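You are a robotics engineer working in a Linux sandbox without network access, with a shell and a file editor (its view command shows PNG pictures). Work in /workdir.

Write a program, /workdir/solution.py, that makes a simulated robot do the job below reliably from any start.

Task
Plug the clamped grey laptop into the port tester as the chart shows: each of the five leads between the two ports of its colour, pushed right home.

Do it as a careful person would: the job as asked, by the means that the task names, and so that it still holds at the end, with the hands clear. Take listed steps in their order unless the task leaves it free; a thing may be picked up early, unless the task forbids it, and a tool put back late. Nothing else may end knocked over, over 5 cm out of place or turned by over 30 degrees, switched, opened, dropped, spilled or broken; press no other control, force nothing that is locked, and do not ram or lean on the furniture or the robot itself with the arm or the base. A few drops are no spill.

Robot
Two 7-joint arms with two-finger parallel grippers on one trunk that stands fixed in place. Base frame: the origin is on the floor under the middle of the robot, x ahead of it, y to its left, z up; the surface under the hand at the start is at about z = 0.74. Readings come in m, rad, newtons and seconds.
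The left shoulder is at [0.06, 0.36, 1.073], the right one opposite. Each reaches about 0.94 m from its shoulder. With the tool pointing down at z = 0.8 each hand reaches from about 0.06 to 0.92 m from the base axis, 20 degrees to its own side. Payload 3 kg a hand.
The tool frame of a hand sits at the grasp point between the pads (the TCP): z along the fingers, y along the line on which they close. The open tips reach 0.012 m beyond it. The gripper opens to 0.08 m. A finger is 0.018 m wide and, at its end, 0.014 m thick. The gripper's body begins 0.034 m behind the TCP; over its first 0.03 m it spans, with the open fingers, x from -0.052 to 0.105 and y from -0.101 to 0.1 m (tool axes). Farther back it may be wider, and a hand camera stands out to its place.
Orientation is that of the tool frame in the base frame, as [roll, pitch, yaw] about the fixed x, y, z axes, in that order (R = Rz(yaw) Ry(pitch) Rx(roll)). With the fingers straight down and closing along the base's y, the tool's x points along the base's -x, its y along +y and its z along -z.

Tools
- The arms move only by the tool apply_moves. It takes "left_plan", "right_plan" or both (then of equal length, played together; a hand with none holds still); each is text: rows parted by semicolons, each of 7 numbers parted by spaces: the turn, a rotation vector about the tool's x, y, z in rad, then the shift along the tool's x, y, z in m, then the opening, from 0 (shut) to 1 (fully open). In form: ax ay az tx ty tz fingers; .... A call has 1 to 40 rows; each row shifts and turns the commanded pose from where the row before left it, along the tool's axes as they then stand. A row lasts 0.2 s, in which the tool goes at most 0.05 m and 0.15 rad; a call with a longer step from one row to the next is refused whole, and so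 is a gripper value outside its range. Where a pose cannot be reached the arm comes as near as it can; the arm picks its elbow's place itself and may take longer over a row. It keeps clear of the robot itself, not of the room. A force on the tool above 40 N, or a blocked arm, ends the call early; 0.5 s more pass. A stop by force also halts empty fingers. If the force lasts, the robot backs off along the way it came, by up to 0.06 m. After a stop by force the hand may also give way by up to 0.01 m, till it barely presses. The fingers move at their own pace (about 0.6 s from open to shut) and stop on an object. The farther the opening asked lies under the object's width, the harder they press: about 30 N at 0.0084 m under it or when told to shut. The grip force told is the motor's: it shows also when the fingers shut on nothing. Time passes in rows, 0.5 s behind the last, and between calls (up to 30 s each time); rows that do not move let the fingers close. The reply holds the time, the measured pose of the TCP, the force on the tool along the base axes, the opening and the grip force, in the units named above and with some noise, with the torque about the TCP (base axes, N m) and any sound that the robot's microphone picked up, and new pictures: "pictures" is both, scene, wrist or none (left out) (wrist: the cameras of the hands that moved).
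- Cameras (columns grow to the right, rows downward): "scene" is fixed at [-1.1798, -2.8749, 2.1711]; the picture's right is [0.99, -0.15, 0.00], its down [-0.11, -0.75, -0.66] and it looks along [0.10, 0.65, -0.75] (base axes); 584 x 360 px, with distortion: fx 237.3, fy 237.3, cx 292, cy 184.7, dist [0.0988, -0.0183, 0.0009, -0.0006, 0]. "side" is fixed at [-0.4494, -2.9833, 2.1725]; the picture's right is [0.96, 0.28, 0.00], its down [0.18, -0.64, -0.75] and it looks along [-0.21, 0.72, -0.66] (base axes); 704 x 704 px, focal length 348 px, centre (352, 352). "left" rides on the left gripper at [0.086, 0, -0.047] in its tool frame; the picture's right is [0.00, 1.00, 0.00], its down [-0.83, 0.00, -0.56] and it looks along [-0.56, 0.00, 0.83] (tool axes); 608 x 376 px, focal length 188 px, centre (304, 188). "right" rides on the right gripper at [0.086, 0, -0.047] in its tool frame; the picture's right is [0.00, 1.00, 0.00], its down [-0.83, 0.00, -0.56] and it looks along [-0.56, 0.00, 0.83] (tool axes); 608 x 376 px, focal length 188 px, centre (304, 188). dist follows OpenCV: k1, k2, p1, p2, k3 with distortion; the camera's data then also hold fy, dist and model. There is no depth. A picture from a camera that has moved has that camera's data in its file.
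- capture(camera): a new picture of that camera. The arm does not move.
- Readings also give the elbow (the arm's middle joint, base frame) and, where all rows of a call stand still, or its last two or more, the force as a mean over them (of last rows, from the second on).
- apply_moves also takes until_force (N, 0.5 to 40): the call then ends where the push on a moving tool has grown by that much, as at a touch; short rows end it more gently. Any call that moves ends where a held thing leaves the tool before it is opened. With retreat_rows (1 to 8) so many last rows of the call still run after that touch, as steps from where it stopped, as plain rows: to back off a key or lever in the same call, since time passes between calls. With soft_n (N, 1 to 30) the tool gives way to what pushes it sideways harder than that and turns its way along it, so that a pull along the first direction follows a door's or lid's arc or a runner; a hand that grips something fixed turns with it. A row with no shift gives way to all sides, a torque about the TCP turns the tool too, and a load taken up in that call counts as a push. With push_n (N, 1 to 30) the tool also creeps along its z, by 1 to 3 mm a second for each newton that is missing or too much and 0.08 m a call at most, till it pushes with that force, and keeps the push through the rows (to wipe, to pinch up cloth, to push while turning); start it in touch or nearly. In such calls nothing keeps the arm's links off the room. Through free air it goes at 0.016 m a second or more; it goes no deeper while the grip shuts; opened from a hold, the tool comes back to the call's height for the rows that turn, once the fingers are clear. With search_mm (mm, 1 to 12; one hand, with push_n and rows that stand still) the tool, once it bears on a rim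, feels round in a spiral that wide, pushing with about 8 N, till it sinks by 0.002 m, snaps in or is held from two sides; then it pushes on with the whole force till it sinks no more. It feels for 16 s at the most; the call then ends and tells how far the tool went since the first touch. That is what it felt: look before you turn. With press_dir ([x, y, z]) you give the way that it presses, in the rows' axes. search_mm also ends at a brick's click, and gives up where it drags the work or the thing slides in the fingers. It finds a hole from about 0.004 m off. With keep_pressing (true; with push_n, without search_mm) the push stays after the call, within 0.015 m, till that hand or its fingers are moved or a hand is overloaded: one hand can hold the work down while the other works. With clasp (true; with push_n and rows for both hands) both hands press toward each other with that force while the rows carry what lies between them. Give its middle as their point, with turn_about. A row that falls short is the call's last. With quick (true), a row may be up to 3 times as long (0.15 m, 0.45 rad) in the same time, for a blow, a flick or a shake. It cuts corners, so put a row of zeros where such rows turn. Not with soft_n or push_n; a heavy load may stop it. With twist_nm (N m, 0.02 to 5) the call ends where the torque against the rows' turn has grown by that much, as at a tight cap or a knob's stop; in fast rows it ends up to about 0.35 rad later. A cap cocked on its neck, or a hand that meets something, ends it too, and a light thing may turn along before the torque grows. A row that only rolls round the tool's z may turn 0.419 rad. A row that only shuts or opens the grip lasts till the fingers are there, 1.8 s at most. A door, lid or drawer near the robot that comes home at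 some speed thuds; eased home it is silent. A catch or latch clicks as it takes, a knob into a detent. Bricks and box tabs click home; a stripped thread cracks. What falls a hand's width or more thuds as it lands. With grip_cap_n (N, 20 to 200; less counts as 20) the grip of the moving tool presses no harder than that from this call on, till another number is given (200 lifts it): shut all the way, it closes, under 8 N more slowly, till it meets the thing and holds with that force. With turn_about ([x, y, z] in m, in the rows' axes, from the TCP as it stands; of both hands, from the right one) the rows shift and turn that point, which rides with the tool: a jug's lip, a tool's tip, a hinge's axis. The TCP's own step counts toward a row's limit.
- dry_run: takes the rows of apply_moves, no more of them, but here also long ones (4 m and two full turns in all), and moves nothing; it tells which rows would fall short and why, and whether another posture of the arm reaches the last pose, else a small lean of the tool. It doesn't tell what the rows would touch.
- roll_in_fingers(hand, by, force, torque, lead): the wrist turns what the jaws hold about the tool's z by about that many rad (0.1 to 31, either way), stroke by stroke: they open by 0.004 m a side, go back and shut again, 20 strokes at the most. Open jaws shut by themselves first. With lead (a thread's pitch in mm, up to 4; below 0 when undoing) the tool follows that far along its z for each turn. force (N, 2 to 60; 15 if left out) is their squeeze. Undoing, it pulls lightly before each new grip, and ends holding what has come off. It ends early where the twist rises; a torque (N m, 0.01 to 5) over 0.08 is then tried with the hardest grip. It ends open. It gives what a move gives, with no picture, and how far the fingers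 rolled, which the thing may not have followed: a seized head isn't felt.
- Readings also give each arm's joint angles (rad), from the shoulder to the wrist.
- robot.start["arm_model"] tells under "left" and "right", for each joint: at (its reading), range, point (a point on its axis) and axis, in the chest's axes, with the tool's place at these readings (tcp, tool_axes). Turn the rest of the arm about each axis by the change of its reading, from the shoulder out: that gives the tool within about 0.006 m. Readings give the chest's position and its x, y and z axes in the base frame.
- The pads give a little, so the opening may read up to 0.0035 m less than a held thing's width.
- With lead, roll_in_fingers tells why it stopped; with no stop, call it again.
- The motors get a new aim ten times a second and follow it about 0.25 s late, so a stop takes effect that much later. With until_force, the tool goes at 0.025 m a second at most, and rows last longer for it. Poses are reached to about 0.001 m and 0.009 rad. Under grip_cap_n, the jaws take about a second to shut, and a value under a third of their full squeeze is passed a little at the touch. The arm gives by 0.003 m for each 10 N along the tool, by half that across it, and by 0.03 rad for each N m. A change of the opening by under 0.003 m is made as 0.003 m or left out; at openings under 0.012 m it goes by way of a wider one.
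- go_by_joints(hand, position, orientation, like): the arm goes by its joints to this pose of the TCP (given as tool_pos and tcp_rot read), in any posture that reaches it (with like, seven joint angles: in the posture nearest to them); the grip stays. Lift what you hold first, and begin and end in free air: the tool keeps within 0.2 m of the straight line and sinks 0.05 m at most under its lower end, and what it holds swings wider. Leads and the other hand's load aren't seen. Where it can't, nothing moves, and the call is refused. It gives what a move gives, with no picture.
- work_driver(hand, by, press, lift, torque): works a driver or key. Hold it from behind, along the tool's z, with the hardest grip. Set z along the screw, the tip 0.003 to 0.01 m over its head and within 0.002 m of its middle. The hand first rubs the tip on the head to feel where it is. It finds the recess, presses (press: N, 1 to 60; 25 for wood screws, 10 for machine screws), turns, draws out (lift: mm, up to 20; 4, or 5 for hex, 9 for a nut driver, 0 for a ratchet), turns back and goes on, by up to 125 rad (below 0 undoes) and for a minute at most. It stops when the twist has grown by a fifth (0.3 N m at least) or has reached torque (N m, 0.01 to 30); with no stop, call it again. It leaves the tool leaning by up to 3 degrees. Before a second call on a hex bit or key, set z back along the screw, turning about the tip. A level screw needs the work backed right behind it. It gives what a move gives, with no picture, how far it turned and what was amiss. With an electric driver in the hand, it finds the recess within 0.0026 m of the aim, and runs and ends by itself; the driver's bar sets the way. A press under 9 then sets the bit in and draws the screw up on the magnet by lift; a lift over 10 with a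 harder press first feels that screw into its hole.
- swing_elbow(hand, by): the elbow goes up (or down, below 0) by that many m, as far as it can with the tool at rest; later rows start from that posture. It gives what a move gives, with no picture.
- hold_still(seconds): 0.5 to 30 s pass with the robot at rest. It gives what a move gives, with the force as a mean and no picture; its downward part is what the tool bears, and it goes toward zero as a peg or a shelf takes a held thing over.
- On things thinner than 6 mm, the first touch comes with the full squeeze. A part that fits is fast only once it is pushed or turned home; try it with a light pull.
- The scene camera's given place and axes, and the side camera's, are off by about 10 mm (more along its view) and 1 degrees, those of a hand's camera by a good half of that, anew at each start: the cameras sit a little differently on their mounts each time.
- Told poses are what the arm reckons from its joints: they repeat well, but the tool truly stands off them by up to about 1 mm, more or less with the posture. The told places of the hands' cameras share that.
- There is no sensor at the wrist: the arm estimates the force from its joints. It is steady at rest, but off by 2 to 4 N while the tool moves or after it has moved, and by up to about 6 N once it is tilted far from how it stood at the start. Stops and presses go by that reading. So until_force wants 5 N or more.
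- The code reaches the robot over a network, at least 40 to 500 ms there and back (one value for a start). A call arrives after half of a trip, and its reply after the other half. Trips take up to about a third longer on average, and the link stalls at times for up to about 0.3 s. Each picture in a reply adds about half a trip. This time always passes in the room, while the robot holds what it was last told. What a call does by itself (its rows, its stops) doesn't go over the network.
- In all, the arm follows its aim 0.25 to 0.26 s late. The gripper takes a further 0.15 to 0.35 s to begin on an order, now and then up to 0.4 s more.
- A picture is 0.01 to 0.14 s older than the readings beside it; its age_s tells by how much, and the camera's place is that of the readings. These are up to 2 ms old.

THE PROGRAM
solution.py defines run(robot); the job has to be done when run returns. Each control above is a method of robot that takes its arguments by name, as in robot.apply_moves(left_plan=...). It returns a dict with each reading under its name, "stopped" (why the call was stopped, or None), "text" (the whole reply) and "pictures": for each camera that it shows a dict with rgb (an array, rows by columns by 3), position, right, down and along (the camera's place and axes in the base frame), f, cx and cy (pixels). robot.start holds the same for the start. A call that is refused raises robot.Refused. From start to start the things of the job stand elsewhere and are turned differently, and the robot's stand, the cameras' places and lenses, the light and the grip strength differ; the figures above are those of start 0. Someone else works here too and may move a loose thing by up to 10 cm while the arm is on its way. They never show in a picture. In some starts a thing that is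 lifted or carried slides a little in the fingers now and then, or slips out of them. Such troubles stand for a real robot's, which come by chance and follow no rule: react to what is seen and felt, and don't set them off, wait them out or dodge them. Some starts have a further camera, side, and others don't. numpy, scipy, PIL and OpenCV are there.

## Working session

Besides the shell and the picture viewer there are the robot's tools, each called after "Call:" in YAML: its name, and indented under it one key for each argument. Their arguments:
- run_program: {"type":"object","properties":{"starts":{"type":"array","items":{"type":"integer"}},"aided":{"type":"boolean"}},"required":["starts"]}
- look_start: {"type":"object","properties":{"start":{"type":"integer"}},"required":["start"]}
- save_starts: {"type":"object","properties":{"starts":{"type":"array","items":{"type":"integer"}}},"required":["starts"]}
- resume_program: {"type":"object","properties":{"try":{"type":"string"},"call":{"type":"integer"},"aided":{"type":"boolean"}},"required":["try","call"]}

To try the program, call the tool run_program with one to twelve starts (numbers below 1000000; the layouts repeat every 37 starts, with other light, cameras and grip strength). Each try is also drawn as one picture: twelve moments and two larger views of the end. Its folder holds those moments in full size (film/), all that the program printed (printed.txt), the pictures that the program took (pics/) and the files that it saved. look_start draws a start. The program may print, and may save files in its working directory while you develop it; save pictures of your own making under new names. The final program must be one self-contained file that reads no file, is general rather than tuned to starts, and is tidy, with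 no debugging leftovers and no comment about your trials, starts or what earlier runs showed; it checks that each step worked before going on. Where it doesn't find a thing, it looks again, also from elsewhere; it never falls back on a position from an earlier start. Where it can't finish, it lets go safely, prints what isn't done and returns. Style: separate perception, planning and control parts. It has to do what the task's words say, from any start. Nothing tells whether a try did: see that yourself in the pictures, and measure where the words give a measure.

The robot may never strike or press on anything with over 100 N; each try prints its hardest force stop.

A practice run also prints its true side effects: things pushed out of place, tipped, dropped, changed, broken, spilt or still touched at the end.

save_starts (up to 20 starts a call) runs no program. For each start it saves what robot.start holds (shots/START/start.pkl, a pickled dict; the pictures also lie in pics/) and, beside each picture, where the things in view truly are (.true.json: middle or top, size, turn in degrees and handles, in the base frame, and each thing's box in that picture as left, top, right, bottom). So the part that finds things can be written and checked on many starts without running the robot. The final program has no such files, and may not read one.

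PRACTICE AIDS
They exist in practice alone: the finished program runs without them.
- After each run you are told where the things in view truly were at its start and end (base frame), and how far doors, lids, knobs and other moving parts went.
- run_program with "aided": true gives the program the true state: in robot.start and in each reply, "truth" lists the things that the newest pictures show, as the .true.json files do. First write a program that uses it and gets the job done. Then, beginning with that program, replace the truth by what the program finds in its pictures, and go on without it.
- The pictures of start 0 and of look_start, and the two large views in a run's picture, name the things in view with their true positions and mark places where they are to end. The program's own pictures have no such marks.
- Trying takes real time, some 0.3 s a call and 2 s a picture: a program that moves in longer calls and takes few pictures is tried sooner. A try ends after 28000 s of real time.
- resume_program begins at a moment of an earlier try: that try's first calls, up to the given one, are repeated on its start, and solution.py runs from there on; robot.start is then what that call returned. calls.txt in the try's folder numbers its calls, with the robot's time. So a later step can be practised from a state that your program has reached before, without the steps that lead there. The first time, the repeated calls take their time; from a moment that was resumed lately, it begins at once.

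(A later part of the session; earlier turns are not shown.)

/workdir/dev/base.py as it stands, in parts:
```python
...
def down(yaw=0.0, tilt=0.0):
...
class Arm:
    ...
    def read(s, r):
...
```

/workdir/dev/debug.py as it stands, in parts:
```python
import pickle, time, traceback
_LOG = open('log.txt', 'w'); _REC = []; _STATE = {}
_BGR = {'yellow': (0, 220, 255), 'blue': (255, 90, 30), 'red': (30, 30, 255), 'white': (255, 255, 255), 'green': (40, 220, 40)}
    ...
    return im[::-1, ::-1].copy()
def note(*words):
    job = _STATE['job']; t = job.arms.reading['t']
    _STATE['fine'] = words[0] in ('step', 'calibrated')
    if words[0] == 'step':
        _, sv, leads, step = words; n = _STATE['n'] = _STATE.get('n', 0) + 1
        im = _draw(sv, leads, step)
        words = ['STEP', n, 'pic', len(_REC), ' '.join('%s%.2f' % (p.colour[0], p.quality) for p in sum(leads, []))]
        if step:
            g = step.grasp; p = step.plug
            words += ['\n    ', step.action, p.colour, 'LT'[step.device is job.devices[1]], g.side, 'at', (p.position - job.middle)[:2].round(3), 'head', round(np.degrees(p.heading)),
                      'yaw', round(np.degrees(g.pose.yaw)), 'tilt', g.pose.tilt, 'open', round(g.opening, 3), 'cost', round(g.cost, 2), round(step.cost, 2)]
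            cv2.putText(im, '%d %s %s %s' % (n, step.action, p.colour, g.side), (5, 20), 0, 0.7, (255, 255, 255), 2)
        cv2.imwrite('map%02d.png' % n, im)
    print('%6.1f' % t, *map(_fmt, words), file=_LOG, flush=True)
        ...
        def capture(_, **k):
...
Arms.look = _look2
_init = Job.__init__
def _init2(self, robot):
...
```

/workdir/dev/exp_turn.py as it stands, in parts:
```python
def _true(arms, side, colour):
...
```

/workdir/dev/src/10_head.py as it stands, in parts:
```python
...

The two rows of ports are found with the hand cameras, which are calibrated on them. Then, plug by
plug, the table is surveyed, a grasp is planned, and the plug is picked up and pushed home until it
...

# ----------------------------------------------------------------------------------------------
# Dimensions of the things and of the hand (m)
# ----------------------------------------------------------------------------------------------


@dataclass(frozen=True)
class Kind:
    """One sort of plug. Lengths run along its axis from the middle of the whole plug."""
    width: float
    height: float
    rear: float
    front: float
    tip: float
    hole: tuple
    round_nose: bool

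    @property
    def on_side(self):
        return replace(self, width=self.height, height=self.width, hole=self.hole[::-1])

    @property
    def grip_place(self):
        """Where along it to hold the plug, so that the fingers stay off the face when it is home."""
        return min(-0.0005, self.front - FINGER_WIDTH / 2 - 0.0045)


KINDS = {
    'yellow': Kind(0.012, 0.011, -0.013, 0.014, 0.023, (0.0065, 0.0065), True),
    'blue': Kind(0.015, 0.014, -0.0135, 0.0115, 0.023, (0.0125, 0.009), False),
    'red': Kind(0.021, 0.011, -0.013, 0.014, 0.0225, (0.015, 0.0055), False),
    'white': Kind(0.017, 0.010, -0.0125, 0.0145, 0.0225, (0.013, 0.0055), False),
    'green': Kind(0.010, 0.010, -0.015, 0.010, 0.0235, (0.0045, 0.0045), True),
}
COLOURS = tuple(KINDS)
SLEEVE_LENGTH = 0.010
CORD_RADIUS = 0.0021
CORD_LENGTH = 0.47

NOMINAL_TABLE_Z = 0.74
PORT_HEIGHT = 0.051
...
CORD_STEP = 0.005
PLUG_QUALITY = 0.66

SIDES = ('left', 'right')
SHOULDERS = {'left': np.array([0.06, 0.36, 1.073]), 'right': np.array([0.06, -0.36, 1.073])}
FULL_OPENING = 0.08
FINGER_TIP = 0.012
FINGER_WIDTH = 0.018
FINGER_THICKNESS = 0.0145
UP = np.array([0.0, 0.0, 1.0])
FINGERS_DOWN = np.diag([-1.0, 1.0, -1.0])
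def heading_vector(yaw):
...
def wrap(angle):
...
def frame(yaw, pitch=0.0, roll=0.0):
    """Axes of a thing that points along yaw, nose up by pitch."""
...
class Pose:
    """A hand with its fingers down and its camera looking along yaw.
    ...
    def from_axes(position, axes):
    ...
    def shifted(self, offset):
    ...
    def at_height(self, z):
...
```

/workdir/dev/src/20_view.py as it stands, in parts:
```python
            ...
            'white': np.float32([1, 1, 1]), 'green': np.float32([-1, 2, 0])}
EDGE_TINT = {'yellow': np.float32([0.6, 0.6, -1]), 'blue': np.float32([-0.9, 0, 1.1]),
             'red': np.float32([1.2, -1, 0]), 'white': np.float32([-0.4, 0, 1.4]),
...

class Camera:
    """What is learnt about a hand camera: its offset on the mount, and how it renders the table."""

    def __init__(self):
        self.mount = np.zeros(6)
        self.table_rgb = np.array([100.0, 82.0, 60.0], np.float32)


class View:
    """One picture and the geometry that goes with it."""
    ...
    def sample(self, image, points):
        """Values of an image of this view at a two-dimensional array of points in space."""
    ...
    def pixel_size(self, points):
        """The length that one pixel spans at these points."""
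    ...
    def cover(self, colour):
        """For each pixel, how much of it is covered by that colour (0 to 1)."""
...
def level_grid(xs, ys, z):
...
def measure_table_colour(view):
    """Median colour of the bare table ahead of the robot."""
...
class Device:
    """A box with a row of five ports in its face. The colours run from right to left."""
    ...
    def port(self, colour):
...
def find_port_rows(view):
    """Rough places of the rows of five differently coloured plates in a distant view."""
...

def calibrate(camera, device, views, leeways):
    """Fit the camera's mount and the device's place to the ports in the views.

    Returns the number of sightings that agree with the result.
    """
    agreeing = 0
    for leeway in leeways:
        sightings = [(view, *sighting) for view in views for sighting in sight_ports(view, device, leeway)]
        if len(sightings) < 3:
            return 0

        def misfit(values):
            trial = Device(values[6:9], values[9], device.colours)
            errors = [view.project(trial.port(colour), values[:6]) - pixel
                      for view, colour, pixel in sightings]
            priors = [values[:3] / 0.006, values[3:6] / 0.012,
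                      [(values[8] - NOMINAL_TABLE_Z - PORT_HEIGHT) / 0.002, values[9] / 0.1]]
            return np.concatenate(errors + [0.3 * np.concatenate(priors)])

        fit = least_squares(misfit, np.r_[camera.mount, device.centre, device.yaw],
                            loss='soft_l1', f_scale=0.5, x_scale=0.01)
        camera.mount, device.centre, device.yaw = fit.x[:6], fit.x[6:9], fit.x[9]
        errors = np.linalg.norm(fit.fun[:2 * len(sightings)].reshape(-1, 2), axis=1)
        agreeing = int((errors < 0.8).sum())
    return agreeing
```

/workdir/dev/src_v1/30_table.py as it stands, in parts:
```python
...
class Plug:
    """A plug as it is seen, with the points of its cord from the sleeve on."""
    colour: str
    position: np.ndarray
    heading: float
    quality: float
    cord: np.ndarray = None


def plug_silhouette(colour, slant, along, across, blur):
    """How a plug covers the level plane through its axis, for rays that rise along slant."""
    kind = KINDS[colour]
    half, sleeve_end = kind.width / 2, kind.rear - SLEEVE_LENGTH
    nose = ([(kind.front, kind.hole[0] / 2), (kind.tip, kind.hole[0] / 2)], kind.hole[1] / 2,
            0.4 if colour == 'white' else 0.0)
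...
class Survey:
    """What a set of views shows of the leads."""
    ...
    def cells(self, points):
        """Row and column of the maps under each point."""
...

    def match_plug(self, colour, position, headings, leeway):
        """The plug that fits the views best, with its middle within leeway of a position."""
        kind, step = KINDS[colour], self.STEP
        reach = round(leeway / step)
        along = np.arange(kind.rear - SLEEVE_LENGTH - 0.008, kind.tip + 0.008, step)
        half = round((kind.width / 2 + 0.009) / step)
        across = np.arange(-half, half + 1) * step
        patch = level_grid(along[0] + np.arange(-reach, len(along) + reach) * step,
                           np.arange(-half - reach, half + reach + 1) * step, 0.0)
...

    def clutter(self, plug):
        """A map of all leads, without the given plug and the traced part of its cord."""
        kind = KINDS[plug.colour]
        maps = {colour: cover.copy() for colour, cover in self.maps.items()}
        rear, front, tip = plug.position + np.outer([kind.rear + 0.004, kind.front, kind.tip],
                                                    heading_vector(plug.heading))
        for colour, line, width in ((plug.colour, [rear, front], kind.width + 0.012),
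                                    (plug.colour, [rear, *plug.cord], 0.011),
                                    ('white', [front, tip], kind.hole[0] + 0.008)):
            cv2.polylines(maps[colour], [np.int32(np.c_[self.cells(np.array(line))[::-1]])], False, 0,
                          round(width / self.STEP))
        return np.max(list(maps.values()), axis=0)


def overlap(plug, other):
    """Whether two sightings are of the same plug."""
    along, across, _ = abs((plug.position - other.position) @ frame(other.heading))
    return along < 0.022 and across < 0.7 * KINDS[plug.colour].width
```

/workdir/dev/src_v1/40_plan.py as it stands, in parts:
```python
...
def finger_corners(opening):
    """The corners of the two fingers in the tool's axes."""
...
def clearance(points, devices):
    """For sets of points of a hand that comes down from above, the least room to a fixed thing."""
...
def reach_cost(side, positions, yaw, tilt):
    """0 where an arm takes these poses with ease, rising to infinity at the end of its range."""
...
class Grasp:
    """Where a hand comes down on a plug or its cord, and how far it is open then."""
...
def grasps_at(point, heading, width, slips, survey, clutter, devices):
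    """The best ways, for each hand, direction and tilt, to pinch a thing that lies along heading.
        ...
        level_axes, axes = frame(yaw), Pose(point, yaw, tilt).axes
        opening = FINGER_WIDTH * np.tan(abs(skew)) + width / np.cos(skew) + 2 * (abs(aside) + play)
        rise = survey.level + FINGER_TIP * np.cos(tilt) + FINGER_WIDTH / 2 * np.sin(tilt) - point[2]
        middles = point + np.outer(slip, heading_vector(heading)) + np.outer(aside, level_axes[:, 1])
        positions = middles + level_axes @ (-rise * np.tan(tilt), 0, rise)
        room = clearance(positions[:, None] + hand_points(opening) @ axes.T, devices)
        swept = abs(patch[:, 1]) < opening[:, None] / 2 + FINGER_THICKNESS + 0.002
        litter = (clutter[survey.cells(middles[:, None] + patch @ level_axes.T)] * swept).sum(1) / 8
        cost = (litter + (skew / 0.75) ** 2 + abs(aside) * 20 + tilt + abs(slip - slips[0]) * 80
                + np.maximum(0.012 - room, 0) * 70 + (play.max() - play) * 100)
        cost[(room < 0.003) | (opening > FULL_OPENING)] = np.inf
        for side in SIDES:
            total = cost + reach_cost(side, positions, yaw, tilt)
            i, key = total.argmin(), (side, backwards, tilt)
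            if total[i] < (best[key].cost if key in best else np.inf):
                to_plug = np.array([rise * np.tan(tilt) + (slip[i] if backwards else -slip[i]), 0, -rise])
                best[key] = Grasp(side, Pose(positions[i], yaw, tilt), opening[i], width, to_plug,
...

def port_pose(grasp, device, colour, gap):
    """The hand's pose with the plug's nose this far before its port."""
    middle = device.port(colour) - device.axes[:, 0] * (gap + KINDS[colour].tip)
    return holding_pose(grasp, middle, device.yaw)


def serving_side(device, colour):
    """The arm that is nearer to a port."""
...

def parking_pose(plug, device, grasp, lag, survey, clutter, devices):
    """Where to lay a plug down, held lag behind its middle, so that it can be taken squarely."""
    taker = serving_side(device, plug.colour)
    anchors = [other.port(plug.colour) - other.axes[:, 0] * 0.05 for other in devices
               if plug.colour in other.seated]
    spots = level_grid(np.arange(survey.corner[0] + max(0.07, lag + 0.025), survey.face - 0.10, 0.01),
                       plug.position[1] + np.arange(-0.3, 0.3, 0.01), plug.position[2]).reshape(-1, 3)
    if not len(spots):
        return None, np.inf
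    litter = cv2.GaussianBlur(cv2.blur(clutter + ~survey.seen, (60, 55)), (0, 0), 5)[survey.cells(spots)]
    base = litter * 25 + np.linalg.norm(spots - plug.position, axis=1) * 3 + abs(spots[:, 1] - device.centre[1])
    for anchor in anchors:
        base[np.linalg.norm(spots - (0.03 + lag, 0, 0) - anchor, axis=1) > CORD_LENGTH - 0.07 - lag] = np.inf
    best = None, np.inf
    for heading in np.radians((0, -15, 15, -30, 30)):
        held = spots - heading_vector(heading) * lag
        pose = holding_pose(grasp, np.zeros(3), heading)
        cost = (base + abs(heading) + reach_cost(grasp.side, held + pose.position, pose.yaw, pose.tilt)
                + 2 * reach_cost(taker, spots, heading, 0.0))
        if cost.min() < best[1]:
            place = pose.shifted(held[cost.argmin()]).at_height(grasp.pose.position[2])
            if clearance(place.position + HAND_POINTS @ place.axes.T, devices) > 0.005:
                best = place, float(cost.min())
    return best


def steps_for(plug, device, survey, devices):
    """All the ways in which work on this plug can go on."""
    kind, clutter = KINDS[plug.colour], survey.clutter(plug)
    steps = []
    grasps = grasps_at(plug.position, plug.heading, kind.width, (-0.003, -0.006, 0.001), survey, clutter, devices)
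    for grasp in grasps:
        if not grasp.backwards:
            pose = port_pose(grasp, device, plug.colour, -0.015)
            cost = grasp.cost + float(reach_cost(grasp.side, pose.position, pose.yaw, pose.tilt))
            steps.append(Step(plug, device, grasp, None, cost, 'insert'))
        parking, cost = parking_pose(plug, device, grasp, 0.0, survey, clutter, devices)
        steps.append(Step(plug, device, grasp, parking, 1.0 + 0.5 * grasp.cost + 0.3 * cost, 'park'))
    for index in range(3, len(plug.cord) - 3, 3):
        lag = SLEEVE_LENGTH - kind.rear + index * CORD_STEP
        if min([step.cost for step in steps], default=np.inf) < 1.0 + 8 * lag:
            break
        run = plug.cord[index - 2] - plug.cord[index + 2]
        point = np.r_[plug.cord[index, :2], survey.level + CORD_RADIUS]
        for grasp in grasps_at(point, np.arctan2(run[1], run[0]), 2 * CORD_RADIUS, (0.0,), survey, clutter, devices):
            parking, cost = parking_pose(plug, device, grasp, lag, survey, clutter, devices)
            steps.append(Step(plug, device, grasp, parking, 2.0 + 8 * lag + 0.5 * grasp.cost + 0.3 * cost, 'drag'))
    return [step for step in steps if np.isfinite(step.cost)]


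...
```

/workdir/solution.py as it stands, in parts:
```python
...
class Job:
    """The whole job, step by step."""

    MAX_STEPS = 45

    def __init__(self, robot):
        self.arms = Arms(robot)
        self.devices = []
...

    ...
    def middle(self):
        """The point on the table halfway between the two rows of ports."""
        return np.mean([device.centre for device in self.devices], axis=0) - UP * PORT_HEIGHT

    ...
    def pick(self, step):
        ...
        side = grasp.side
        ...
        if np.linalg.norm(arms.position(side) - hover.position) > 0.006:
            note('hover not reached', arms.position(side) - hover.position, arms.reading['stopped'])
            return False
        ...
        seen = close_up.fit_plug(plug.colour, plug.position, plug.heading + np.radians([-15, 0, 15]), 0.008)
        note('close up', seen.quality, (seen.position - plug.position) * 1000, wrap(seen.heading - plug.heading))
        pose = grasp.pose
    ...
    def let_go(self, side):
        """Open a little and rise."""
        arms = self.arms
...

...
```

```bash
cd /workdir && mv dev/src/35_hand.py dev/unused_hand.py && python3 - <<'E'
p='dev/src/20_view.py'; s=open(p).read()
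a=s.index("EDGE_TINT ="); b=s.index("\n\nclass Camera")
s=s[:a]+s[b:]
s=s.replace("""def calibrate(camera,""","""def shows_plug_in(view, device, colour):
    \"\"\"Whether a view from above shows a plug's body before this port.\"\"\"
    top = device.port(colour) + UP * KINDS[colour].height / 2
    points = top + level_grid(np.arange(-0.022, -0.011, 0.002), (-0.002, 0.0, 0.002), 0.0) @ device.axes.T
    note('port', colour, float(view.sample(view.cover(colour), points).mean()))
    return view.sample(view.cover(colour), points).mean() > 0.4


def calibrate(camera,""")
open(p,'w').write(s)

p='dev/src/30_table.py'; s=open(p).read()
s=s.replace('''    colour: str
    position: np.ndarray
    heading: float
    quality: float
    cord: np.ndarray = None


def plug_silhouette(colour, slant, along, across, blur):
    """How a plug covers the level plane through its axis, for rays that rise along slant."""
    kind = KINDS[colour]
''','''    colour: str
    shape: Kind
    position: np.ndarray
    heading: float
    quality: float
    cord: np.ndarray = None
    hidden: bool = False


def plug_silhouette(colour, kind, slant, along, across, blur):
    """How a plug covers the level plane through its axis, for rays that rise along slant."""
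''')
a=s.index("    def match_plug"); b=s.index("    def clutter")
s=s[:a]+'''    def match_plug(self, guess, turns, leeway):
        """The plug that fits the views best, within leeway of a guess and turned by one of the turns."""
        colour, kind, position, step = guess.colour, guess.shape, guess.position, self.STEP
        reach = round(leeway / step)
        along = np.arange(kind.rear - SLEEVE_LENGTH - 0.008, kind.tip + 0.008, step)
        half = round((kind.width / 2 + 0.009) / step)
        across = np.arange(-half, half + 1) * step
        patch = level_grid(along[0] + np.arange(-reach, len(along) + reach) * step,
                           np.arange(-half - reach, half + reach + 1) * step, 0.0)
        around = position + level_grid([-0.015, 0, 0.015], [-0.015, 0, 0.015], 0.0)
        weights = np.array([self.weight(index, around).min() for index in range(len(self.views))])
        best = replace(guess, quality=-np.inf)
        if not weights.any():
            return best
        weights = np.where(weights > 0.1 * weights.max(), weights, 0)
        for heading in guess.heading + np.radians(turns):
            axes, misfit = frame(heading), 0
            for view, image, weight in zip(self.views, self.evidence[colour], weights / weights.sum()):
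                if weight:
                    ray = (view.pose()[0] - position) @ axes
                    template = plug_silhouette(colour, kind, ray[:2] / ray[2], along, across,
                                               0.8 * view.pixel_size(position))
                    errors = cv2.matchTemplate(view.sample(image, position + patch @ axes.T),
                                               template, cv2.TM_SQDIFF)
                    misfit = misfit + weight * errors / np.sum(template ** 2)
            row, column = np.unravel_index(misfit.argmin(), misfit.shape)
            if 1 - misfit[row, column] > best.quality:
                shift = axes @ (np.array([row - reach, column - reach, 0]) * step)
                best = replace(guess, position=position + shift, heading=wrap(heading),
                               quality=1 - float(misfit[row, column]))
        return best

    def fit_plug(self, guess, turns, leeway):
        return self.match_plug(self.match_plug(guess, turns, leeway), range(-9, 10, 3), 0.003)

    def fit_plug_at(self, colour, place):
        """The best fit near a place, lying flat or else on its side."""
        kind, fits = KINDS[colour], []
        for shape in (kind, kind.on_side) if kind.width > 1.5 * kind.height else (kind,):
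            guess = Plug(colour, shape, np.r_[place[:2], self.level + shape.height / 2], 0.0, 0.0)
            fits.append(self.fit_plug(guess, range(0, 360, 15), 0.009))
            if fits[-1].quality > CERTAIN_QUALITY:
                break
        return max(fits, key=lambda plug: plug.quality)

    def find_plugs(self, colour, count, phantoms):
        """Up to so many plugs of a colour that lie on the table, each with its cord."""
        thickness = cv2.GaussianBlur(self.maps[colour], (0, 0), 0.004 / self.STEP)
        plugs = []
        for _ in range(count + 6):
            _, peak, _, (column, row) = cv2.minMaxLoc(thickness)
            if peak < 0.3 or sum(plug.quality > CERTAIN_QUALITY for plug in plugs) == count:
                break
            cv2.circle(thickness, (column, row), round(0.016 / self.STEP), 0, -1)
            found = self.fit_plug_at(colour, self.grid[row, column])
            doubted = any(overlap(found, phantom) for phantom in phantoms if phantom.colour == colour)
            rivals = [plug for plug in plugs if overlap(found, plug)]
            if found.quality > max([CERTAIN_QUALITY if doubted else PLUG_QUALITY] + [p.quality for p in rivals]):
                plugs = [plug for plug in plugs if not overlap(found, plug)] + [found]
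        plugs = sorted(plugs, key=lambda plug: -plug.quality)[:count]
        for plug in plugs:
            sleeve = plug.position + heading_vector(plug.heading) * (plug.shape.rear - SLEEVE_LENGTH)
            plug.cord = self.trace_cord(colour, sleeve, plug.heading + np.pi)
        return plugs

    def trace_cord(self, colour, start, direction, length=0.26):
        """Follow a cord from a point for as long as it can be seen."""
        ridge = cv2.GaussianBlur(self.maps[colour], (0, 0), 1.5)
        points = [start]
        turns = np.radians(np.arange(-40, 41, 4))
        ahead = np.arange(0.003, 0.015, 0.001)
        while len(points) * CORD_STEP < length:
            rays = np.array([heading_vector(direction + turn) for turn in turns])
            scores = ridge[self.cells(points[-1] + rays[:, None] * ahead[:, None])].mean(1) - 0.15 * turns ** 2
            if scores.max() < 0.2:
                break
            direction += turns[scores.argmax()]
            points.append(points[-1] + heading_vector(direction) * CORD_STEP)
        return np.array(points)

    def find_hidden_plugs(self, colour):
        """Guesses at plugs that can't be seen: one at each place where a cord goes out of sight."""
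        ridge = cv2.GaussianBlur(self.maps[colour], (0, 0), 1.5)
        directions = np.radians(np.arange(0, 180, 10))
        lines = np.array([np.outer(np.arange(-0.01, 0.0101, 0.002), heading_vector(way)) for way in directions])
        plugs = []
        for _ in range(4):
            _, peak, _, (column, row) = cv2.minMaxLoc(ridge)
            if peak < 0.4:
                break
            seed = self.grid[row, column]
            direction = directions[ridge[self.cells(seed + lines)].mean(1).argmax()]
            forth, back = (self.trace_cord(colour, seed, direction + turn, CORD_LENGTH) for turn in (0, np.pi))
            piece = np.r_[back[::-1], forth]
            self.erase(ridge, piece, 0.025)
            for cord in (piece, piece[::-1]) if len(piece) > 9 else ():
                heading = np.arctan2(*(cord[0] - cord[3])[1::-1])
                position = cord[0] + heading_vector(heading) * (SLEEVE_LENGTH - KINDS[colour].rear)
                plugs.append(Plug(colour, KINDS[colour], position, heading, 0.0, cord, hidden=True))
        return plugs

    def erase(self, image, line, width):
        cv2.polylines(image, [np.int32(np.c_[self.cells(np.array(line))[::-1]])], False, 0, round(width / self.STEP))

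'''+s[b:]
s=s.replace('''        kind = KINDS[plug.colour]
        maps = {colour''','''        kind = plug.shape
        maps = {colour''')
a=s.index("        for colour, line, width in"); b=s.index("        return np.max(list(maps")
s=s[:a]+'''        self.erase(maps[plug.colour], [rear, front], kind.width + 0.012)
        self.erase(maps[plug.colour], [rear, *plug.cord], 0.011)
        self.erase(maps['white'], [front, tip], kind.hole[0] + 0.008)
'''+s[b:]
s=s.replace("across < 0.7 * KINDS[plug.colour].width","across < 0.7 * max(plug.shape.width, other.shape.width)")
open(p,'w').write(s)

p='dev/src/10_head.py'; s=open(p).read()
s=s.replace("PLUG_QUALITY = 0.66\n","PLUG_QUALITY = 0.66\nCERTAIN_QUALITY = 0.88\n")
s=s.replace("UP = np.array([0.0, 0.0, 1.0])","UP = np.array([0.0, 0.0, 1.0])")
s=s.replace("SIDES = ('left', 'right')\n","SIDES = ('left', 'right')\nOTHER = {'left': 'right', 'right': 'left'}\n")
open(p,'w').write(s)

p='dev/src/40_plan.py'; s=open(p).read()
s=s.replace("abs(slip - slips[0]) * 80","abs(slip - slips[0]) * 150")
s=s.replace('''def port_pose(grasp,''','''def squared_grasp(grasp, colour):
    """The same hand's hold on a plug that is taken anew in the air, straight and well into the pads."""
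    depth = 0.004
    ahead = depth * np.tan(grasp.pose.tilt) - KINDS[colour].grip_place
    return replace(grasp, to_plug=np.array([ahead, 0.0, -depth]), width=KINDS[colour].width)


def port_pose(grasp,''')
s=s.replace("    middle = device.port(colour) - device.axes[:, 0] * (gap + KINDS[colour].tip)","    middle = device.port(colour) + device.axes @ (-gap - KINDS[colour].tip, 0.0, SAG)")
a=s.index("@dataclass\nclass Step"); b=s.index("def parking_pose")
s=s[:a]+'''@dataclass
class Step:
    """Take a plug and 'insert' it, 'park' it elsewhere, or 'drag' it there by its cord."""
    action: str
    plug: Plug
    device: Device
    grasp: Grasp
    parking: Pose
    cost: float


def destinations(plugs, devices):
    """Each loose plug of one lead with each device that it may go to, and what that choice costs.

    It is best to pair them so that the lead won't cross itself.
    """
    free = [device for device in devices if plugs[0].colour not in device.seated]
    if len(free) == 1:
        return [(plug, free[0], 0.0) for plug in plugs]
    if len(plugs) == 1 or plugs[0].hidden:
        return [(plug, device, abs(device.centre[1] - plug.position[1])) for plug in plugs for device in free]
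    left = np.cross(UP, sum(heading_vector(plug.heading) for plug in plugs) + (0.3, 0, 0))
    return [(plug, device, CROSSING_COST * (rank != place))
            for rank, plug in enumerate(sorted(plugs, key=lambda plug: -plug.position @ left))
            for place, device in enumerate(free)]


def anchors_of(colour, devices):
    """The places where a lead's cord leaves its seated plugs."""
    return [device.port(colour) - device.axes[:, 0] * 0.05 for device in devices if colour in device.seated]


'''+s[b:]
s=s.replace('''    anchors = [other.port(plug.colour) - other.axes[:, 0] * 0.05 for other in devices
               if plug.colour in other.seated]
''','')
s=s.replace("    for anchor in anchors:\n        base[np.linalg.norm(spots - (0.03 + lag, 0, 0) - anchor, axis=1) > CORD_LENGTH - 0.07 - lag] = np.inf",
"    slack = CORD_LENGTH - lag - (0.12 if plug.hidden else 0.07)\n    for anchor in anchors_of(plug.colour, devices):\n        base[np.linalg.norm(spots - (0.03 + lag, 0, 0) - anchor, axis=1) > slack] = np.inf")
a=s.index("def steps_for")
s=s[:a]+'''def steps_by_body(plug, targets, survey, clutter, devices):
    """The steps that begin with a grasp on the plug itself."""
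    slips = plug.shape.grip_place + np.array([0.0, -0.003, 0.002])
    for grasp in grasps_at(plug.position, plug.heading, plug.shape.width, slips, survey, clutter, devices):
        for device, choice in targets:
            parking, cost = parking_pose(plug, device, grasp, 0.0, survey, clutter, devices)
            yield Step('park', plug, device, grasp, parking, choice + grasp.cost + 1.2 + 0.3 * cost)
            if not grasp.backwards:
                pose = port_pose(grasp, device, plug.colour, -0.015)
                cost = float(reach_cost(grasp.side, pose.position, pose.yaw, pose.tilt))
                yield Step('insert', plug, device, grasp, parking, choice + grasp.cost + cost)


def steps_by_cord(plug, index, targets, survey, clutter, devices):
    """The steps that begin with a grasp on one point of the plug's cord."""
    device, choice = min(targets, key=lambda target: target[1])
    lag = SLEEVE_LENGTH - plug.shape.rear + index * CORD_STEP
    run = plug.cord[index - 2] - plug.cord[index + 2]
    point = np.r_[plug.cord[index, :2], survey.level + CORD_RADIUS]
    hanging = sum(max(0.0, 0.13 - np.linalg.norm(point - anchor)) for anchor in anchors_of(plug.colour, devices))
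    for grasp in grasps_at(point, np.arctan2(run[1], run[0]), 2 * CORD_RADIUS, (0.0,), survey, clutter, devices):
        parking, cost = parking_pose(plug, device, grasp, lag, survey, clutter, devices)
        yield Step('drag', plug, device, grasp, parking,
                   choice + grasp.cost + DRAG_COST + 8 * lag + 40 * hanging + 0.3 * cost)


def setback_cost(step, history):
    """What speaks against a step because its like has been tried before, above all at that place."""
    cost = 0.0
    for earlier, failed in history:
        if (earlier.plug.colour, earlier.action) == (step.plug.colour, step.action):
            cost += 0.15
            if np.linalg.norm(earlier.grasp.pose.position - step.grasp.pose.position) < 0.03:
                alike = abs(wrap(earlier.grasp.pose.yaw - step.grasp.pose.yaw)) < 0.3
                cost += (1.0 if failed else 0.5) * (1 + alike)
    return cost


def best_step_for(plugs, survey, devices, history):
    """The cheapest way to get on with one lead, or None."""
    def cheapest(steps):
        steps = [replace(step, cost=step.cost + setback_cost(step, history) + max(0, 0.9 - step.plug.quality) * 3)
                 for step in steps]
        return min([step for step in [best, *steps] if step and np.isfinite(step.cost)],
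                   key=lambda step: step.cost, default=None)

    best, pairs = None, destinations(plugs, devices)
    work = [(plug, [pair[1:] for pair in pairs if pair[0] is plug], survey.clutter(plug)) for plug in plugs]
    for plug, targets, clutter in work:
        if not plug.hidden:
            best = cheapest(steps_by_body(plug, targets, survey, clutter, devices))
    for index in range(3, 40, 3):
        for plug, targets, clutter in work:
            floor = DRAG_COST + 8 * index * CORD_STEP + 0.8
            if index < len(plug.cord) - 3 and (best is None or best.cost > floor):
                best = cheapest(steps_by_cord(plug, index, targets, survey, clutter, devices))
    return best


def choose_step(leads, survey, devices, history):
    """The next thing to do. Begun leads come first, then those that seated leads would cover."""
    def urgency(plugs):
        begun = any(plugs[0].colour in device.seated for device in devices)
        return -begun, -max(plug.position[0] for plug in plugs)

    choices = []
    for plugs in sorted(leads, key=urgency):
        if step := best_step_for(plugs, survey, devices, history):
            choices.append(step)
            if step.cost < FAIR_COST:
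                break
    return min(choices, key=lambda step: step.cost, default=None)


'''
s=s.replace('''# ----------------------------------------------------------------------------------------------


def outline(''','''# ----------------------------------------------------------------------------------------------

SAG = 0.0012
CROSSING_COST = 1.5
DRAG_COST = 2.0
FAIR_COST = 5.5


def outline(''')
open(p,'w').write(s)
E
cat > dev/src/60_arm.py <<'E'
# ----------------------------------------------------------------------------------------------
# Control
# ----------------------------------------------------------------------------------------------


class Arms:
    """Both arms: turns poses into rows, and keeps the newest readings and the sounds heard."""

    MAX_ROWS = 40

    def __init__(self, robot):
        self.robot = robot
        self.reading = robot.start
        self.cameras = {side: Camera() for side in SIDES}
        self.opening = {side: self.width(side) for side in SIDES}
        self.sounds = Counter()

    def position(self, side):
        return np.array(self.reading[f'{side}_tool_pos'])

    def axes(self, side):
        return Rotation.from_euler('xyz', self.reading[f'{side}_tcp_rot']).as_matrix()

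    def pose(self, side):
        return Pose.from_axes(self.position(side), self.axes(side))

    def width(self, side):
        return self.reading[f'{side}_grip_width']

    def is_at(self, side, pose):
        return (np.linalg.norm(self.position(side) - pose.position) < 0.005
                and Rotation.from_matrix(self.axes(side).T @ pose.axes).magnitude() < 0.06)

    def listen(self, reply):
        for sound in ('snap', 'pop'):
            self.sounds[sound] += str(reply.get('heard')).count(sound)
        return reply

    def heard(self, sound):
        """How often a sound has come since this was last asked."""
        return self.sounds.pop(sound, 0)

    def look(self, side):
        fingers = [self.position(side) + corners @ self.axes(side).T
                   for corners in finger_corners(self.width(side))]
        return View(self.listen(self.robot.capture(camera=side))['pictures'][side], self.cameras[side], fingers)

    def rows_through(self, side, goals, step=0.045, turn=0.13):
        """Rows that lead from the present pose through the goals."""
        rows = []
        start, position, axes = self.pose(side), self.position(side), self.axes(side)
        for goal in goals:
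            shift, swing = goal.position - start.position, goal.angles - start.angles
            count = int(max(np.linalg.norm(shift) / step, np.linalg.norm(swing) / turn)) + 1
            for share in np.arange(1, count + 1) / count:
                pose = Pose(start.position + share * shift, *start.angles + share * swing)
                spin = Rotation.from_matrix(axes.T @ pose.axes).as_rotvec()
                spin *= min(1.0, 0.149 / (np.linalg.norm(spin) + 1e-9))
                rows.append([*spin, *axes.T @ (pose.position - position), self.opening[side]])
                position, axes = pose.position, axes @ Rotation.from_rotvec(spin).as_matrix()
            start = goal
        return rows

    def rest_rows(self, side, count):
        return [[0.0] * 6 + [self.opening[side]]] * count

    def play(self, plans, **options):
        """Play rows for one or both hands. Returns whether they ran to their end."""
        length = max(map(len, plans.values()))
        plans = {side: rows + self.rest_rows(side, length - len(rows)) for side, rows in plans.items()}
        for first in range(0, length, self.MAX_ROWS):
            texts = {f'{side}_plan': '; '.join(
                ' '.join(f'{value:.6f}' for value in (*row[:6], min(1.0, row[6] / FULL_OPENING)))
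                for row in rows[first:first + self.MAX_ROWS]) for side, rows in plans.items()}
            self.reading = self.listen(self.robot.apply_moves(**texts, **options))
            if self.reading['stopped']:
                return False
        return True

    def move(self, side, *goals, step=0.045, **options):
        return self.play({side: self.rows_through(side, goals, step)}, **options)

    def move_both(self, goals):
        return self.play({side: self.rows_through(side, goals[side]) + self.rest_rows(side, 1) for side in goals})

    def shift(self, side, offset, **options):
        return self.move(side, self.pose(side).shifted(offset), **options)

    def screw(self, side, angle=0.0, advance=0.0):
        """Turn about the fingers' direction and go along it."""
        count = int(max(abs(angle) / 0.25, abs(advance) / 0.01)) + 1
        return self.play({side: [[0.0, 0.0, angle / count, 0.0, 0.0, advance / count, self.opening[side]]] * count})

    def press(self, side, direction, force, goals=(), **options):
        """Keep pushing along a direction, at rest or on the way through some goals."""
        rows = self.rows_through(side, goals, 0.001) or self.rest_rows(side, 3)
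        return self.play({side: rows}, push_n=force, press_dir=(self.axes(side).T @ direction).tolist(), **options)

    def route(self, side, goal, height):
        """Poses that lead to a goal by way of at least this height."""
        here = self.pose(side)
        ends = [pose.at_height(height) for pose in (here, goal) if pose.position[2] < height - 0.005]
        return [*ends, goal]

    def set_opening(self, side, opening):
        self.opening[side] = opening
        return self.play({side: self.rest_rows(side, 2)})

    def loosen(self, side):
        return self.set_opening(side, min(FULL_OPENING, self.width(side) + 0.008))


E
cat > dev/src/65_port.py <<'E'
class PortWork:
    """What one hand does with a plug at its port."""

    SEARCH_FORCE = 26
    FIRM_FORCE = 32
    SLEEVE_GAP = 0.008

    def __init__(self, arms, grasp, device, colour):
        self.arms, self.grasp, self.device, self.colour = arms, grasp, device, colour
        self.side, self.kind = grasp.side, KINDS[colour]
        self.ahead = device.axes[:, 0]
        arms.heard('snap')

    def pose(self, gap):
        return port_pose(self.grasp, self.device, self.colour, gap)

    @property
    def home_gap(self):
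        return self.kind.front - self.kind.tip

    def snapped(self, stage):
        note(stage, (self.arms.position(self.side) - self.pose(self.home_gap).position) @ self.device.axes * 1000, self)
        return self.arms.heard('snap') > 0

    def feel_in(self):
        """Feel for the port with the plug's nose, and push on."""
        self.arms.move(self.side, self.pose(0.012), step=0.01)
        self.arms.move(self.side, self.pose(0.005), step=0.004)
        self.arms.press(self.side, self.ahead, self.SEARCH_FORCE, search_mm=5)
        return self.snapped('search')

    def nose_is_in(self):
        """Whether the port holds the nose on both sides."""
        arms, side = self.arms, self.side
        here, forces = arms.pose(side), []
        for aside in (0.003, -0.003):
            arms.move(side, here.shifted(self.device.axes[:, 1] * aside), step=0.002)
            forces.append(arms.reading[f'{side}_ft_force'] @ self.device.axes[:, 1])
        arms.move(side, here, step=0.002)
        note('caught', np.array(forces), self)
        return abs(forces[0] - forces[1]) > 9

    def regrip(self):
        """Take the plug anew where it rests in the port. Returns whether it is there."""
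        arms, side = self.arms, self.side
        self.grasp = squared_grasp(self.grasp, self.colour)
        arms.set_opening(side, self.kind.width + 0.007)
        arms.move(side, self.pose(self.home_gap + 0.004).shifted(-UP * SAG), step=0.006)
        arms.set_opening(side, 0.0)
        return arms.width(side) > 0.7 * self.kind.height

    def push_firmly(self):
        self.arms.shift(self.side, self.ahead * 0.018, step=0.002, until_force=self.FIRM_FORCE)
        return self.snapped('firm')

    def push_from_behind(self):
        """Push on the plug's shoulders with the fingers astride its sleeve, and rock it up and down."""
        arms, side, kind = self.arms, self.side, self.kind
        arms.set_opening(side, kind.width + 0.007)
        behind = self.pose(kind.grip_place - kind.rear + FINGER_WIDTH / 2).shifted(-UP * SAG)
        arms.move(side, behind, step=0.008)
        arms.set_opening(side, self.SLEEVE_GAP)
        arms.shift(side, self.ahead * 0.026, step=0.002, until_force=self.FIRM_FORCE)
        if self.snapped('behind'):
            return True
        for rise in (0.002, -0.004, 0.006, -0.008):
            arms.press(side, self.ahead, 30, [arms.pose(side).shifted(UP * rise)])
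            if self.snapped('rock'):
                return True
        return False

    def withdraw(self):
        self.arms.move(self.side, self.pose(0.03), step=0.005)
        self.arms.heard('pop')

    def push_home(self):
        """Returns whether the plug has snapped in. If not, it is drawn back from the port."""
        if self.feel_in():
            return True
        if self.nose_is_in() and self.regrip():
            if self.snapped('regrip') or self.push_firmly() or self.push_from_behind():
                return True
            self.regrip()
        self.withdraw()
        return False


class NoseTurn:
    """The free hand takes a held plug by its nose and turns it until it sits flat and straight.

    The left hand stays nearly upright, which keeps its elbow off the wall.
    """

    OPENING = 0.032

    def __init__(self, arms, grasp, colour, spot):
        self.arms, self.grasp, self.colour, self.spot = arms, grasp, colour, spot
        self.side, self.helper, self.kind = grasp.side, OTHER[grasp.side], KINDS[colour]
        self.yaw, self.lean = (-np.pi / 2, 0.2) if self.side == 'left' else (np.pi / 2, 1.25)
        self.axis = frame(self.yaw, self.lean)[:, 0]
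        self.quarter = np.pi / 2 if self.helper == 'right' else -np.pi / 2

    def holder_pose(self):
        return Pose(self.spot - frame(self.yaw, self.lean) @ self.grasp.to_plug, self.yaw,
                    self.lean + self.grasp.pose.tilt)

    def helper_pose(self, gap):
        """With its tips this far before the plug's body."""
        return Pose(self.spot + self.axis * (self.kind.front + gap + FINGER_TIP), -self.yaw, np.pi / 2 - self.lean)

    def take_nose(self):
        """Shut the helper on the nose, close to the body. The spot follows the plug."""
        arms, helper = self.arms, self.helper
        for _ in range(5):
            arms.move(helper, self.helper_pose(0.0), step=0.006, until_force=10)
            arms.set_opening(helper, 0.0)
            note('nose', arms.width(helper), arms.width(self.side), self)
            if arms.width(helper) < 0.0015:
                break
            if arms.width(helper) < arms.width(self.side) - 0.0025:
                return True
            arms.set_opening(helper, self.OPENING)
            self.spot = self.spot + self.axis * 0.0025
        return False

    def turn_once(self):
        """Returns whether the plug is now held across its width."""
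        arms, side, helper = self.arms, self.side, self.helper
        arms.set_opening(side, self.OPENING)
        arms.screw(helper, angle=self.quarter)
        was_on_side = arms.width(helper) < np.mean(self.kind.hole) - 0.0016
        self.grasp = squared_grasp(self.grasp, self.colour)
        arms.move(side, self.holder_pose().shifted(self.axis * -0.001), step=0.005)
        arms.set_opening(side, 0.0)
        note('turned', arms.width(helper), arms.width(side), self)
        arms.set_opening(helper, self.OPENING)
        arms.screw(helper, advance=-0.03)
        arms.screw(helper, angle=-self.quarter)
        return was_on_side or self.kind.round_nose

    def run(self):
        """Returns whether it worked."""
        arms, side, helper = self.arms, self.side, self.helper
        arms.move(side, arms.pose(side).at_height(self.spot[2]), self.holder_pose(), step=0.025)
        if not arms.is_at(side, self.holder_pose()) or arms.width(side) < 0.7 * self.kind.height:
            return False
        arms.opening[helper] = self.OPENING
        arms.move(helper, self.helper_pose(0.10), self.helper_pose(0.025))
        done = False
        for _ in range(3):
            if done or not self.take_nose():
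                break
            done = self.turn_once()
        arms.set_opening(helper, self.OPENING)
        arms.move(helper, self.helper_pose(0.10))
        return done


E
cat > dev/src/70_job.py <<'E'
def note(*words):
    pass


class Job:
    """The whole job, step by step."""

    MAX_STEPS = 60
    CARRY_HEIGHT = 0.09
    TRAVEL_HEIGHT = 0.115
    SURVEY_POSES = (Pose(np.array([-0.13, 0.16, 0.16]), 0.0, -0.3), Pose(np.array([-0.17, 0.125, 0.115]), 0.0, 0.1),
                    Pose(np.array([-0.04, 0.125, 0.16]), 0.0, -0.3), Pose(np.array([-0.15, 0.28, 0.16]), 0.0, -0.3))
    RESTING_POSES = {'left': Pose(np.array([0.5, 0.28, 1.25])), 'right': Pose(np.array([0.5, -0.33, 1.25]))}

    def __init__(self, robot):
        self.arms = Arms(robot)
        self.devices = []
        self.history = []
        self.phantoms = []

    @property
    def middle(self):
        """The point on the table halfway between the two rows of ports."""
        return np.mean([device.centre for device in self.devices], axis=0) - UP * PORT_HEIGHT

    def missing(self):
        return [(colour, device) for colour in COLOURS for device in self.devices if colour not in device.seated]

    def travel(self, goals):
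        """Take the hands to their goals, high above everything."""
        height = self.middle[2] + self.TRAVEL_HEIGHT
        return self.arms.move_both({side: self.arms.route(side, goal, height) for side, goal in goals.items()})

    def hover(self, side, pose, opening):
        """Bring one empty hand to a pose and the other out of its way."""
        self.arms.opening[side] = opening
        self.travel({side: pose, OTHER[side]: self.RESTING_POSES[OTHER[side]]})
        return self.arms.is_at(side, pose)

    def let_go(self, side):
        """Open a little and rise."""
        arms = self.arms
        if arms.opening[side] < arms.width(side) + 0.002:
            arms.loosen(side)
        here = arms.pose(side)
        arms.move(side, here.at_height(max(here.position[2], self.middle[2] + self.TRAVEL_HEIGHT)), step=0.02)

    def find_devices(self):
        arms = self.arms
        for x, z in ((0.42, 0.98), (0.50, 0.95), (0.36, 0.95)):
            arms.move_both({'left': [Pose(np.array([x, 0.22, z]), 0.0, 0.3)],
                            'right': [Pose(np.array([x, -0.16, z]), 0.0, 0.3)]})
            found = []
            for side in SIDES:
                view = arms.look(side)
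                arms.cameras[side].table_rgb = measure_table_colour(view)
                found.append(find_port_rows(view))
            if all(len(rows) == 2 for rows in found):
                self.devices = [found[0][0], found[1][1]]
                if self.calibrate_cameras():
                    return True
        return False

    def calibrate_cameras(self):
        arms, views, agreeing = self.arms, {side: [] for side in SIDES}, {}
        poses = [Pose(np.array([-0.10, 0.0, 0.09]), 0.0, 0.4), Pose(np.array([-0.07, -0.04, 0.07]), 0.5, 0.35),
                 Pose(np.array([-0.06, 0.0, 0.06]), 0.0, 0.0), Pose(np.array([-0.07, 0.04, 0.07]), -0.5, 0.35),
                 Pose(np.array([-0.06, 0.0, 0.05]), 0.0, 0.45)]
        for pose in poses:
            arms.move_both({side: [pose.shifted(device.centre + (0, outward, 0))]
                            for side, device, outward in zip(SIDES, self.devices, (0.015, -0.015))})
            for side, device in zip(SIDES, self.devices):
                views[side].append(arms.look(side))
                if pose is poses[0] and calibrate(arms.cameras[side], device, views[side], (0.03, 0.004)) < 2:
                    return False
        for side, device in zip(SIDES, self.devices):
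            agreeing[side] = calibrate(arms.cameras[side], device, views[side], (0.015, 0.004, 0.002))
            note('calibrated', side, agreeing[side], device.centre, device.yaw, arms.cameras[side].mount)
        return min(agreeing.values()) >= 10

    def look_over_table(self, pose):
        """A view with the left hand at this pose from the middle, and one from its mirror image."""
        self.arms.opening = dict.fromkeys(SIDES, 0.03)
        self.travel({side: replace(pose, position=self.middle + pose.position * (1, mirror, 1))
                     for side, mirror in zip(SIDES, (1, -1))})
        return [self.arms.look(side) for side in SIDES]

    def next_step(self):
        """Look at the table, from more places if need be, and decide what to do."""
        wanted, views = Counter(colour for colour, _ in self.missing()), []
        for pose in self.SURVEY_POSES:
            views += self.look_over_table(pose)
            survey = Survey(views, self.devices)
            leads = {colour: survey.find_plugs(colour, count, self.phantoms) for colour, count in wanted.items()}
            step = choose_step([plugs for plugs in leads.values() if plugs], survey, self.devices, self.history)
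            note('step', survey, list(leads.values()), step)
            if step and step.cost < FAIR_COST:
                return step
        hidden = [plugs for colour in wanted if (plugs := survey.find_hidden_plugs(colour))]
        steps = [step, choose_step(hidden, survey, self.devices, self.history)]
        note('step', survey, hidden, steps[1])
        return min(filter(None, steps), key=lambda step: step.cost, default=None)

    def aim(self, step):
        """Look at the plug from close by. Returns the grasp's final pose, or None if the plug isn't there."""
        plug = step.plug
        seen = Survey([self.arms.look(step.grasp.side)], self.devices).fit_plug(plug, (-15, 0, 15), 0.008)
        note('close up', seen.quality, (seen.position - plug.position) * 1000, wrap(seen.heading - plug.heading))
        if seen.quality < PLUG_QUALITY or np.linalg.norm(seen.position - plug.position) > 0.006:
            self.phantoms.append(plug)
            return None
        return step.grasp.pose.shifted(seen.position - plug.position)

    def come_down(self, side, pose):
        """Lower the open fingers until they are at the table. Returns whether they got there."""
        arms = self.arms
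        arms.move(side, pose.shifted(UP * 0.02), step=0.02)
        for aside in (0.0, 0.002, -0.002):
            goal = pose.shifted(pose.axes[:, 1] * aside + UP * 0.0012)
            if aside:
                arms.move(side, arms.pose(side).shifted(UP * 0.004), goal.shifted(UP * 0.018), step=0.01)
            arms.move(side, goal, step=0.003, until_force=7)
            note('down', (arms.position(side) - pose.position) * 1000, arms.reading['stopped'], arms.reading[f'{side}_ft_force'][2])
            if arms.position(side)[2] - pose.position[2] < 0.0058:
                return True
        return False

    def pick(self, step):
        """Take hold of the plug or its cord. Returns whether the hand holds that and nothing else."""
        arms, grasp, kind = self.arms, step.grasp, KINDS[step.plug.colour]
        side = grasp.side
        if not self.hover(side, grasp.pose.shifted(UP * 0.06), grasp.opening):
            note('hover not reached', arms.reading['stopped'])
            return False
        pose = grasp.pose if step.action == 'drag' else self.aim(step)
        if pose is None or not self.come_down(side, pose):
            return False
        arms.set_opening(side, 0.0)
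        note('grip', arms.width(side), (arms.position(side) - pose.position) * 1000, step)
        if step.action == 'drag':
            return 0.001 < arms.width(side) < 0.0065
        grasp.width = min(kind.width, kind.height, key=lambda size: abs(size - GRIP_GIVE - arms.width(side)))
        centre = self.middle[2] + (kind.width + kind.height - grasp.width) / 2
        grasp.to_plug[2] = centre - arms.position(side)[2]
        return -0.002 < arms.width(side) - grasp.width < 0.0015

    def lift_path(self, step, height):
        """Poses that raise what is held, after drawing the plug out from under a device's edge."""
        plug, here = step.plug, self.arms.pose(step.grasp.side)
        if step.action == 'drag':
            back = here.position[0] - (self.middle[0] - 0.115)
        else:
            back = 0.004 - clearance(plug.position + heading_vector(plug.heading)[None] * plug.shape.tip, self.devices)
        low = here.shifted(UP * (height if step.action == 'drag' else 0.012))
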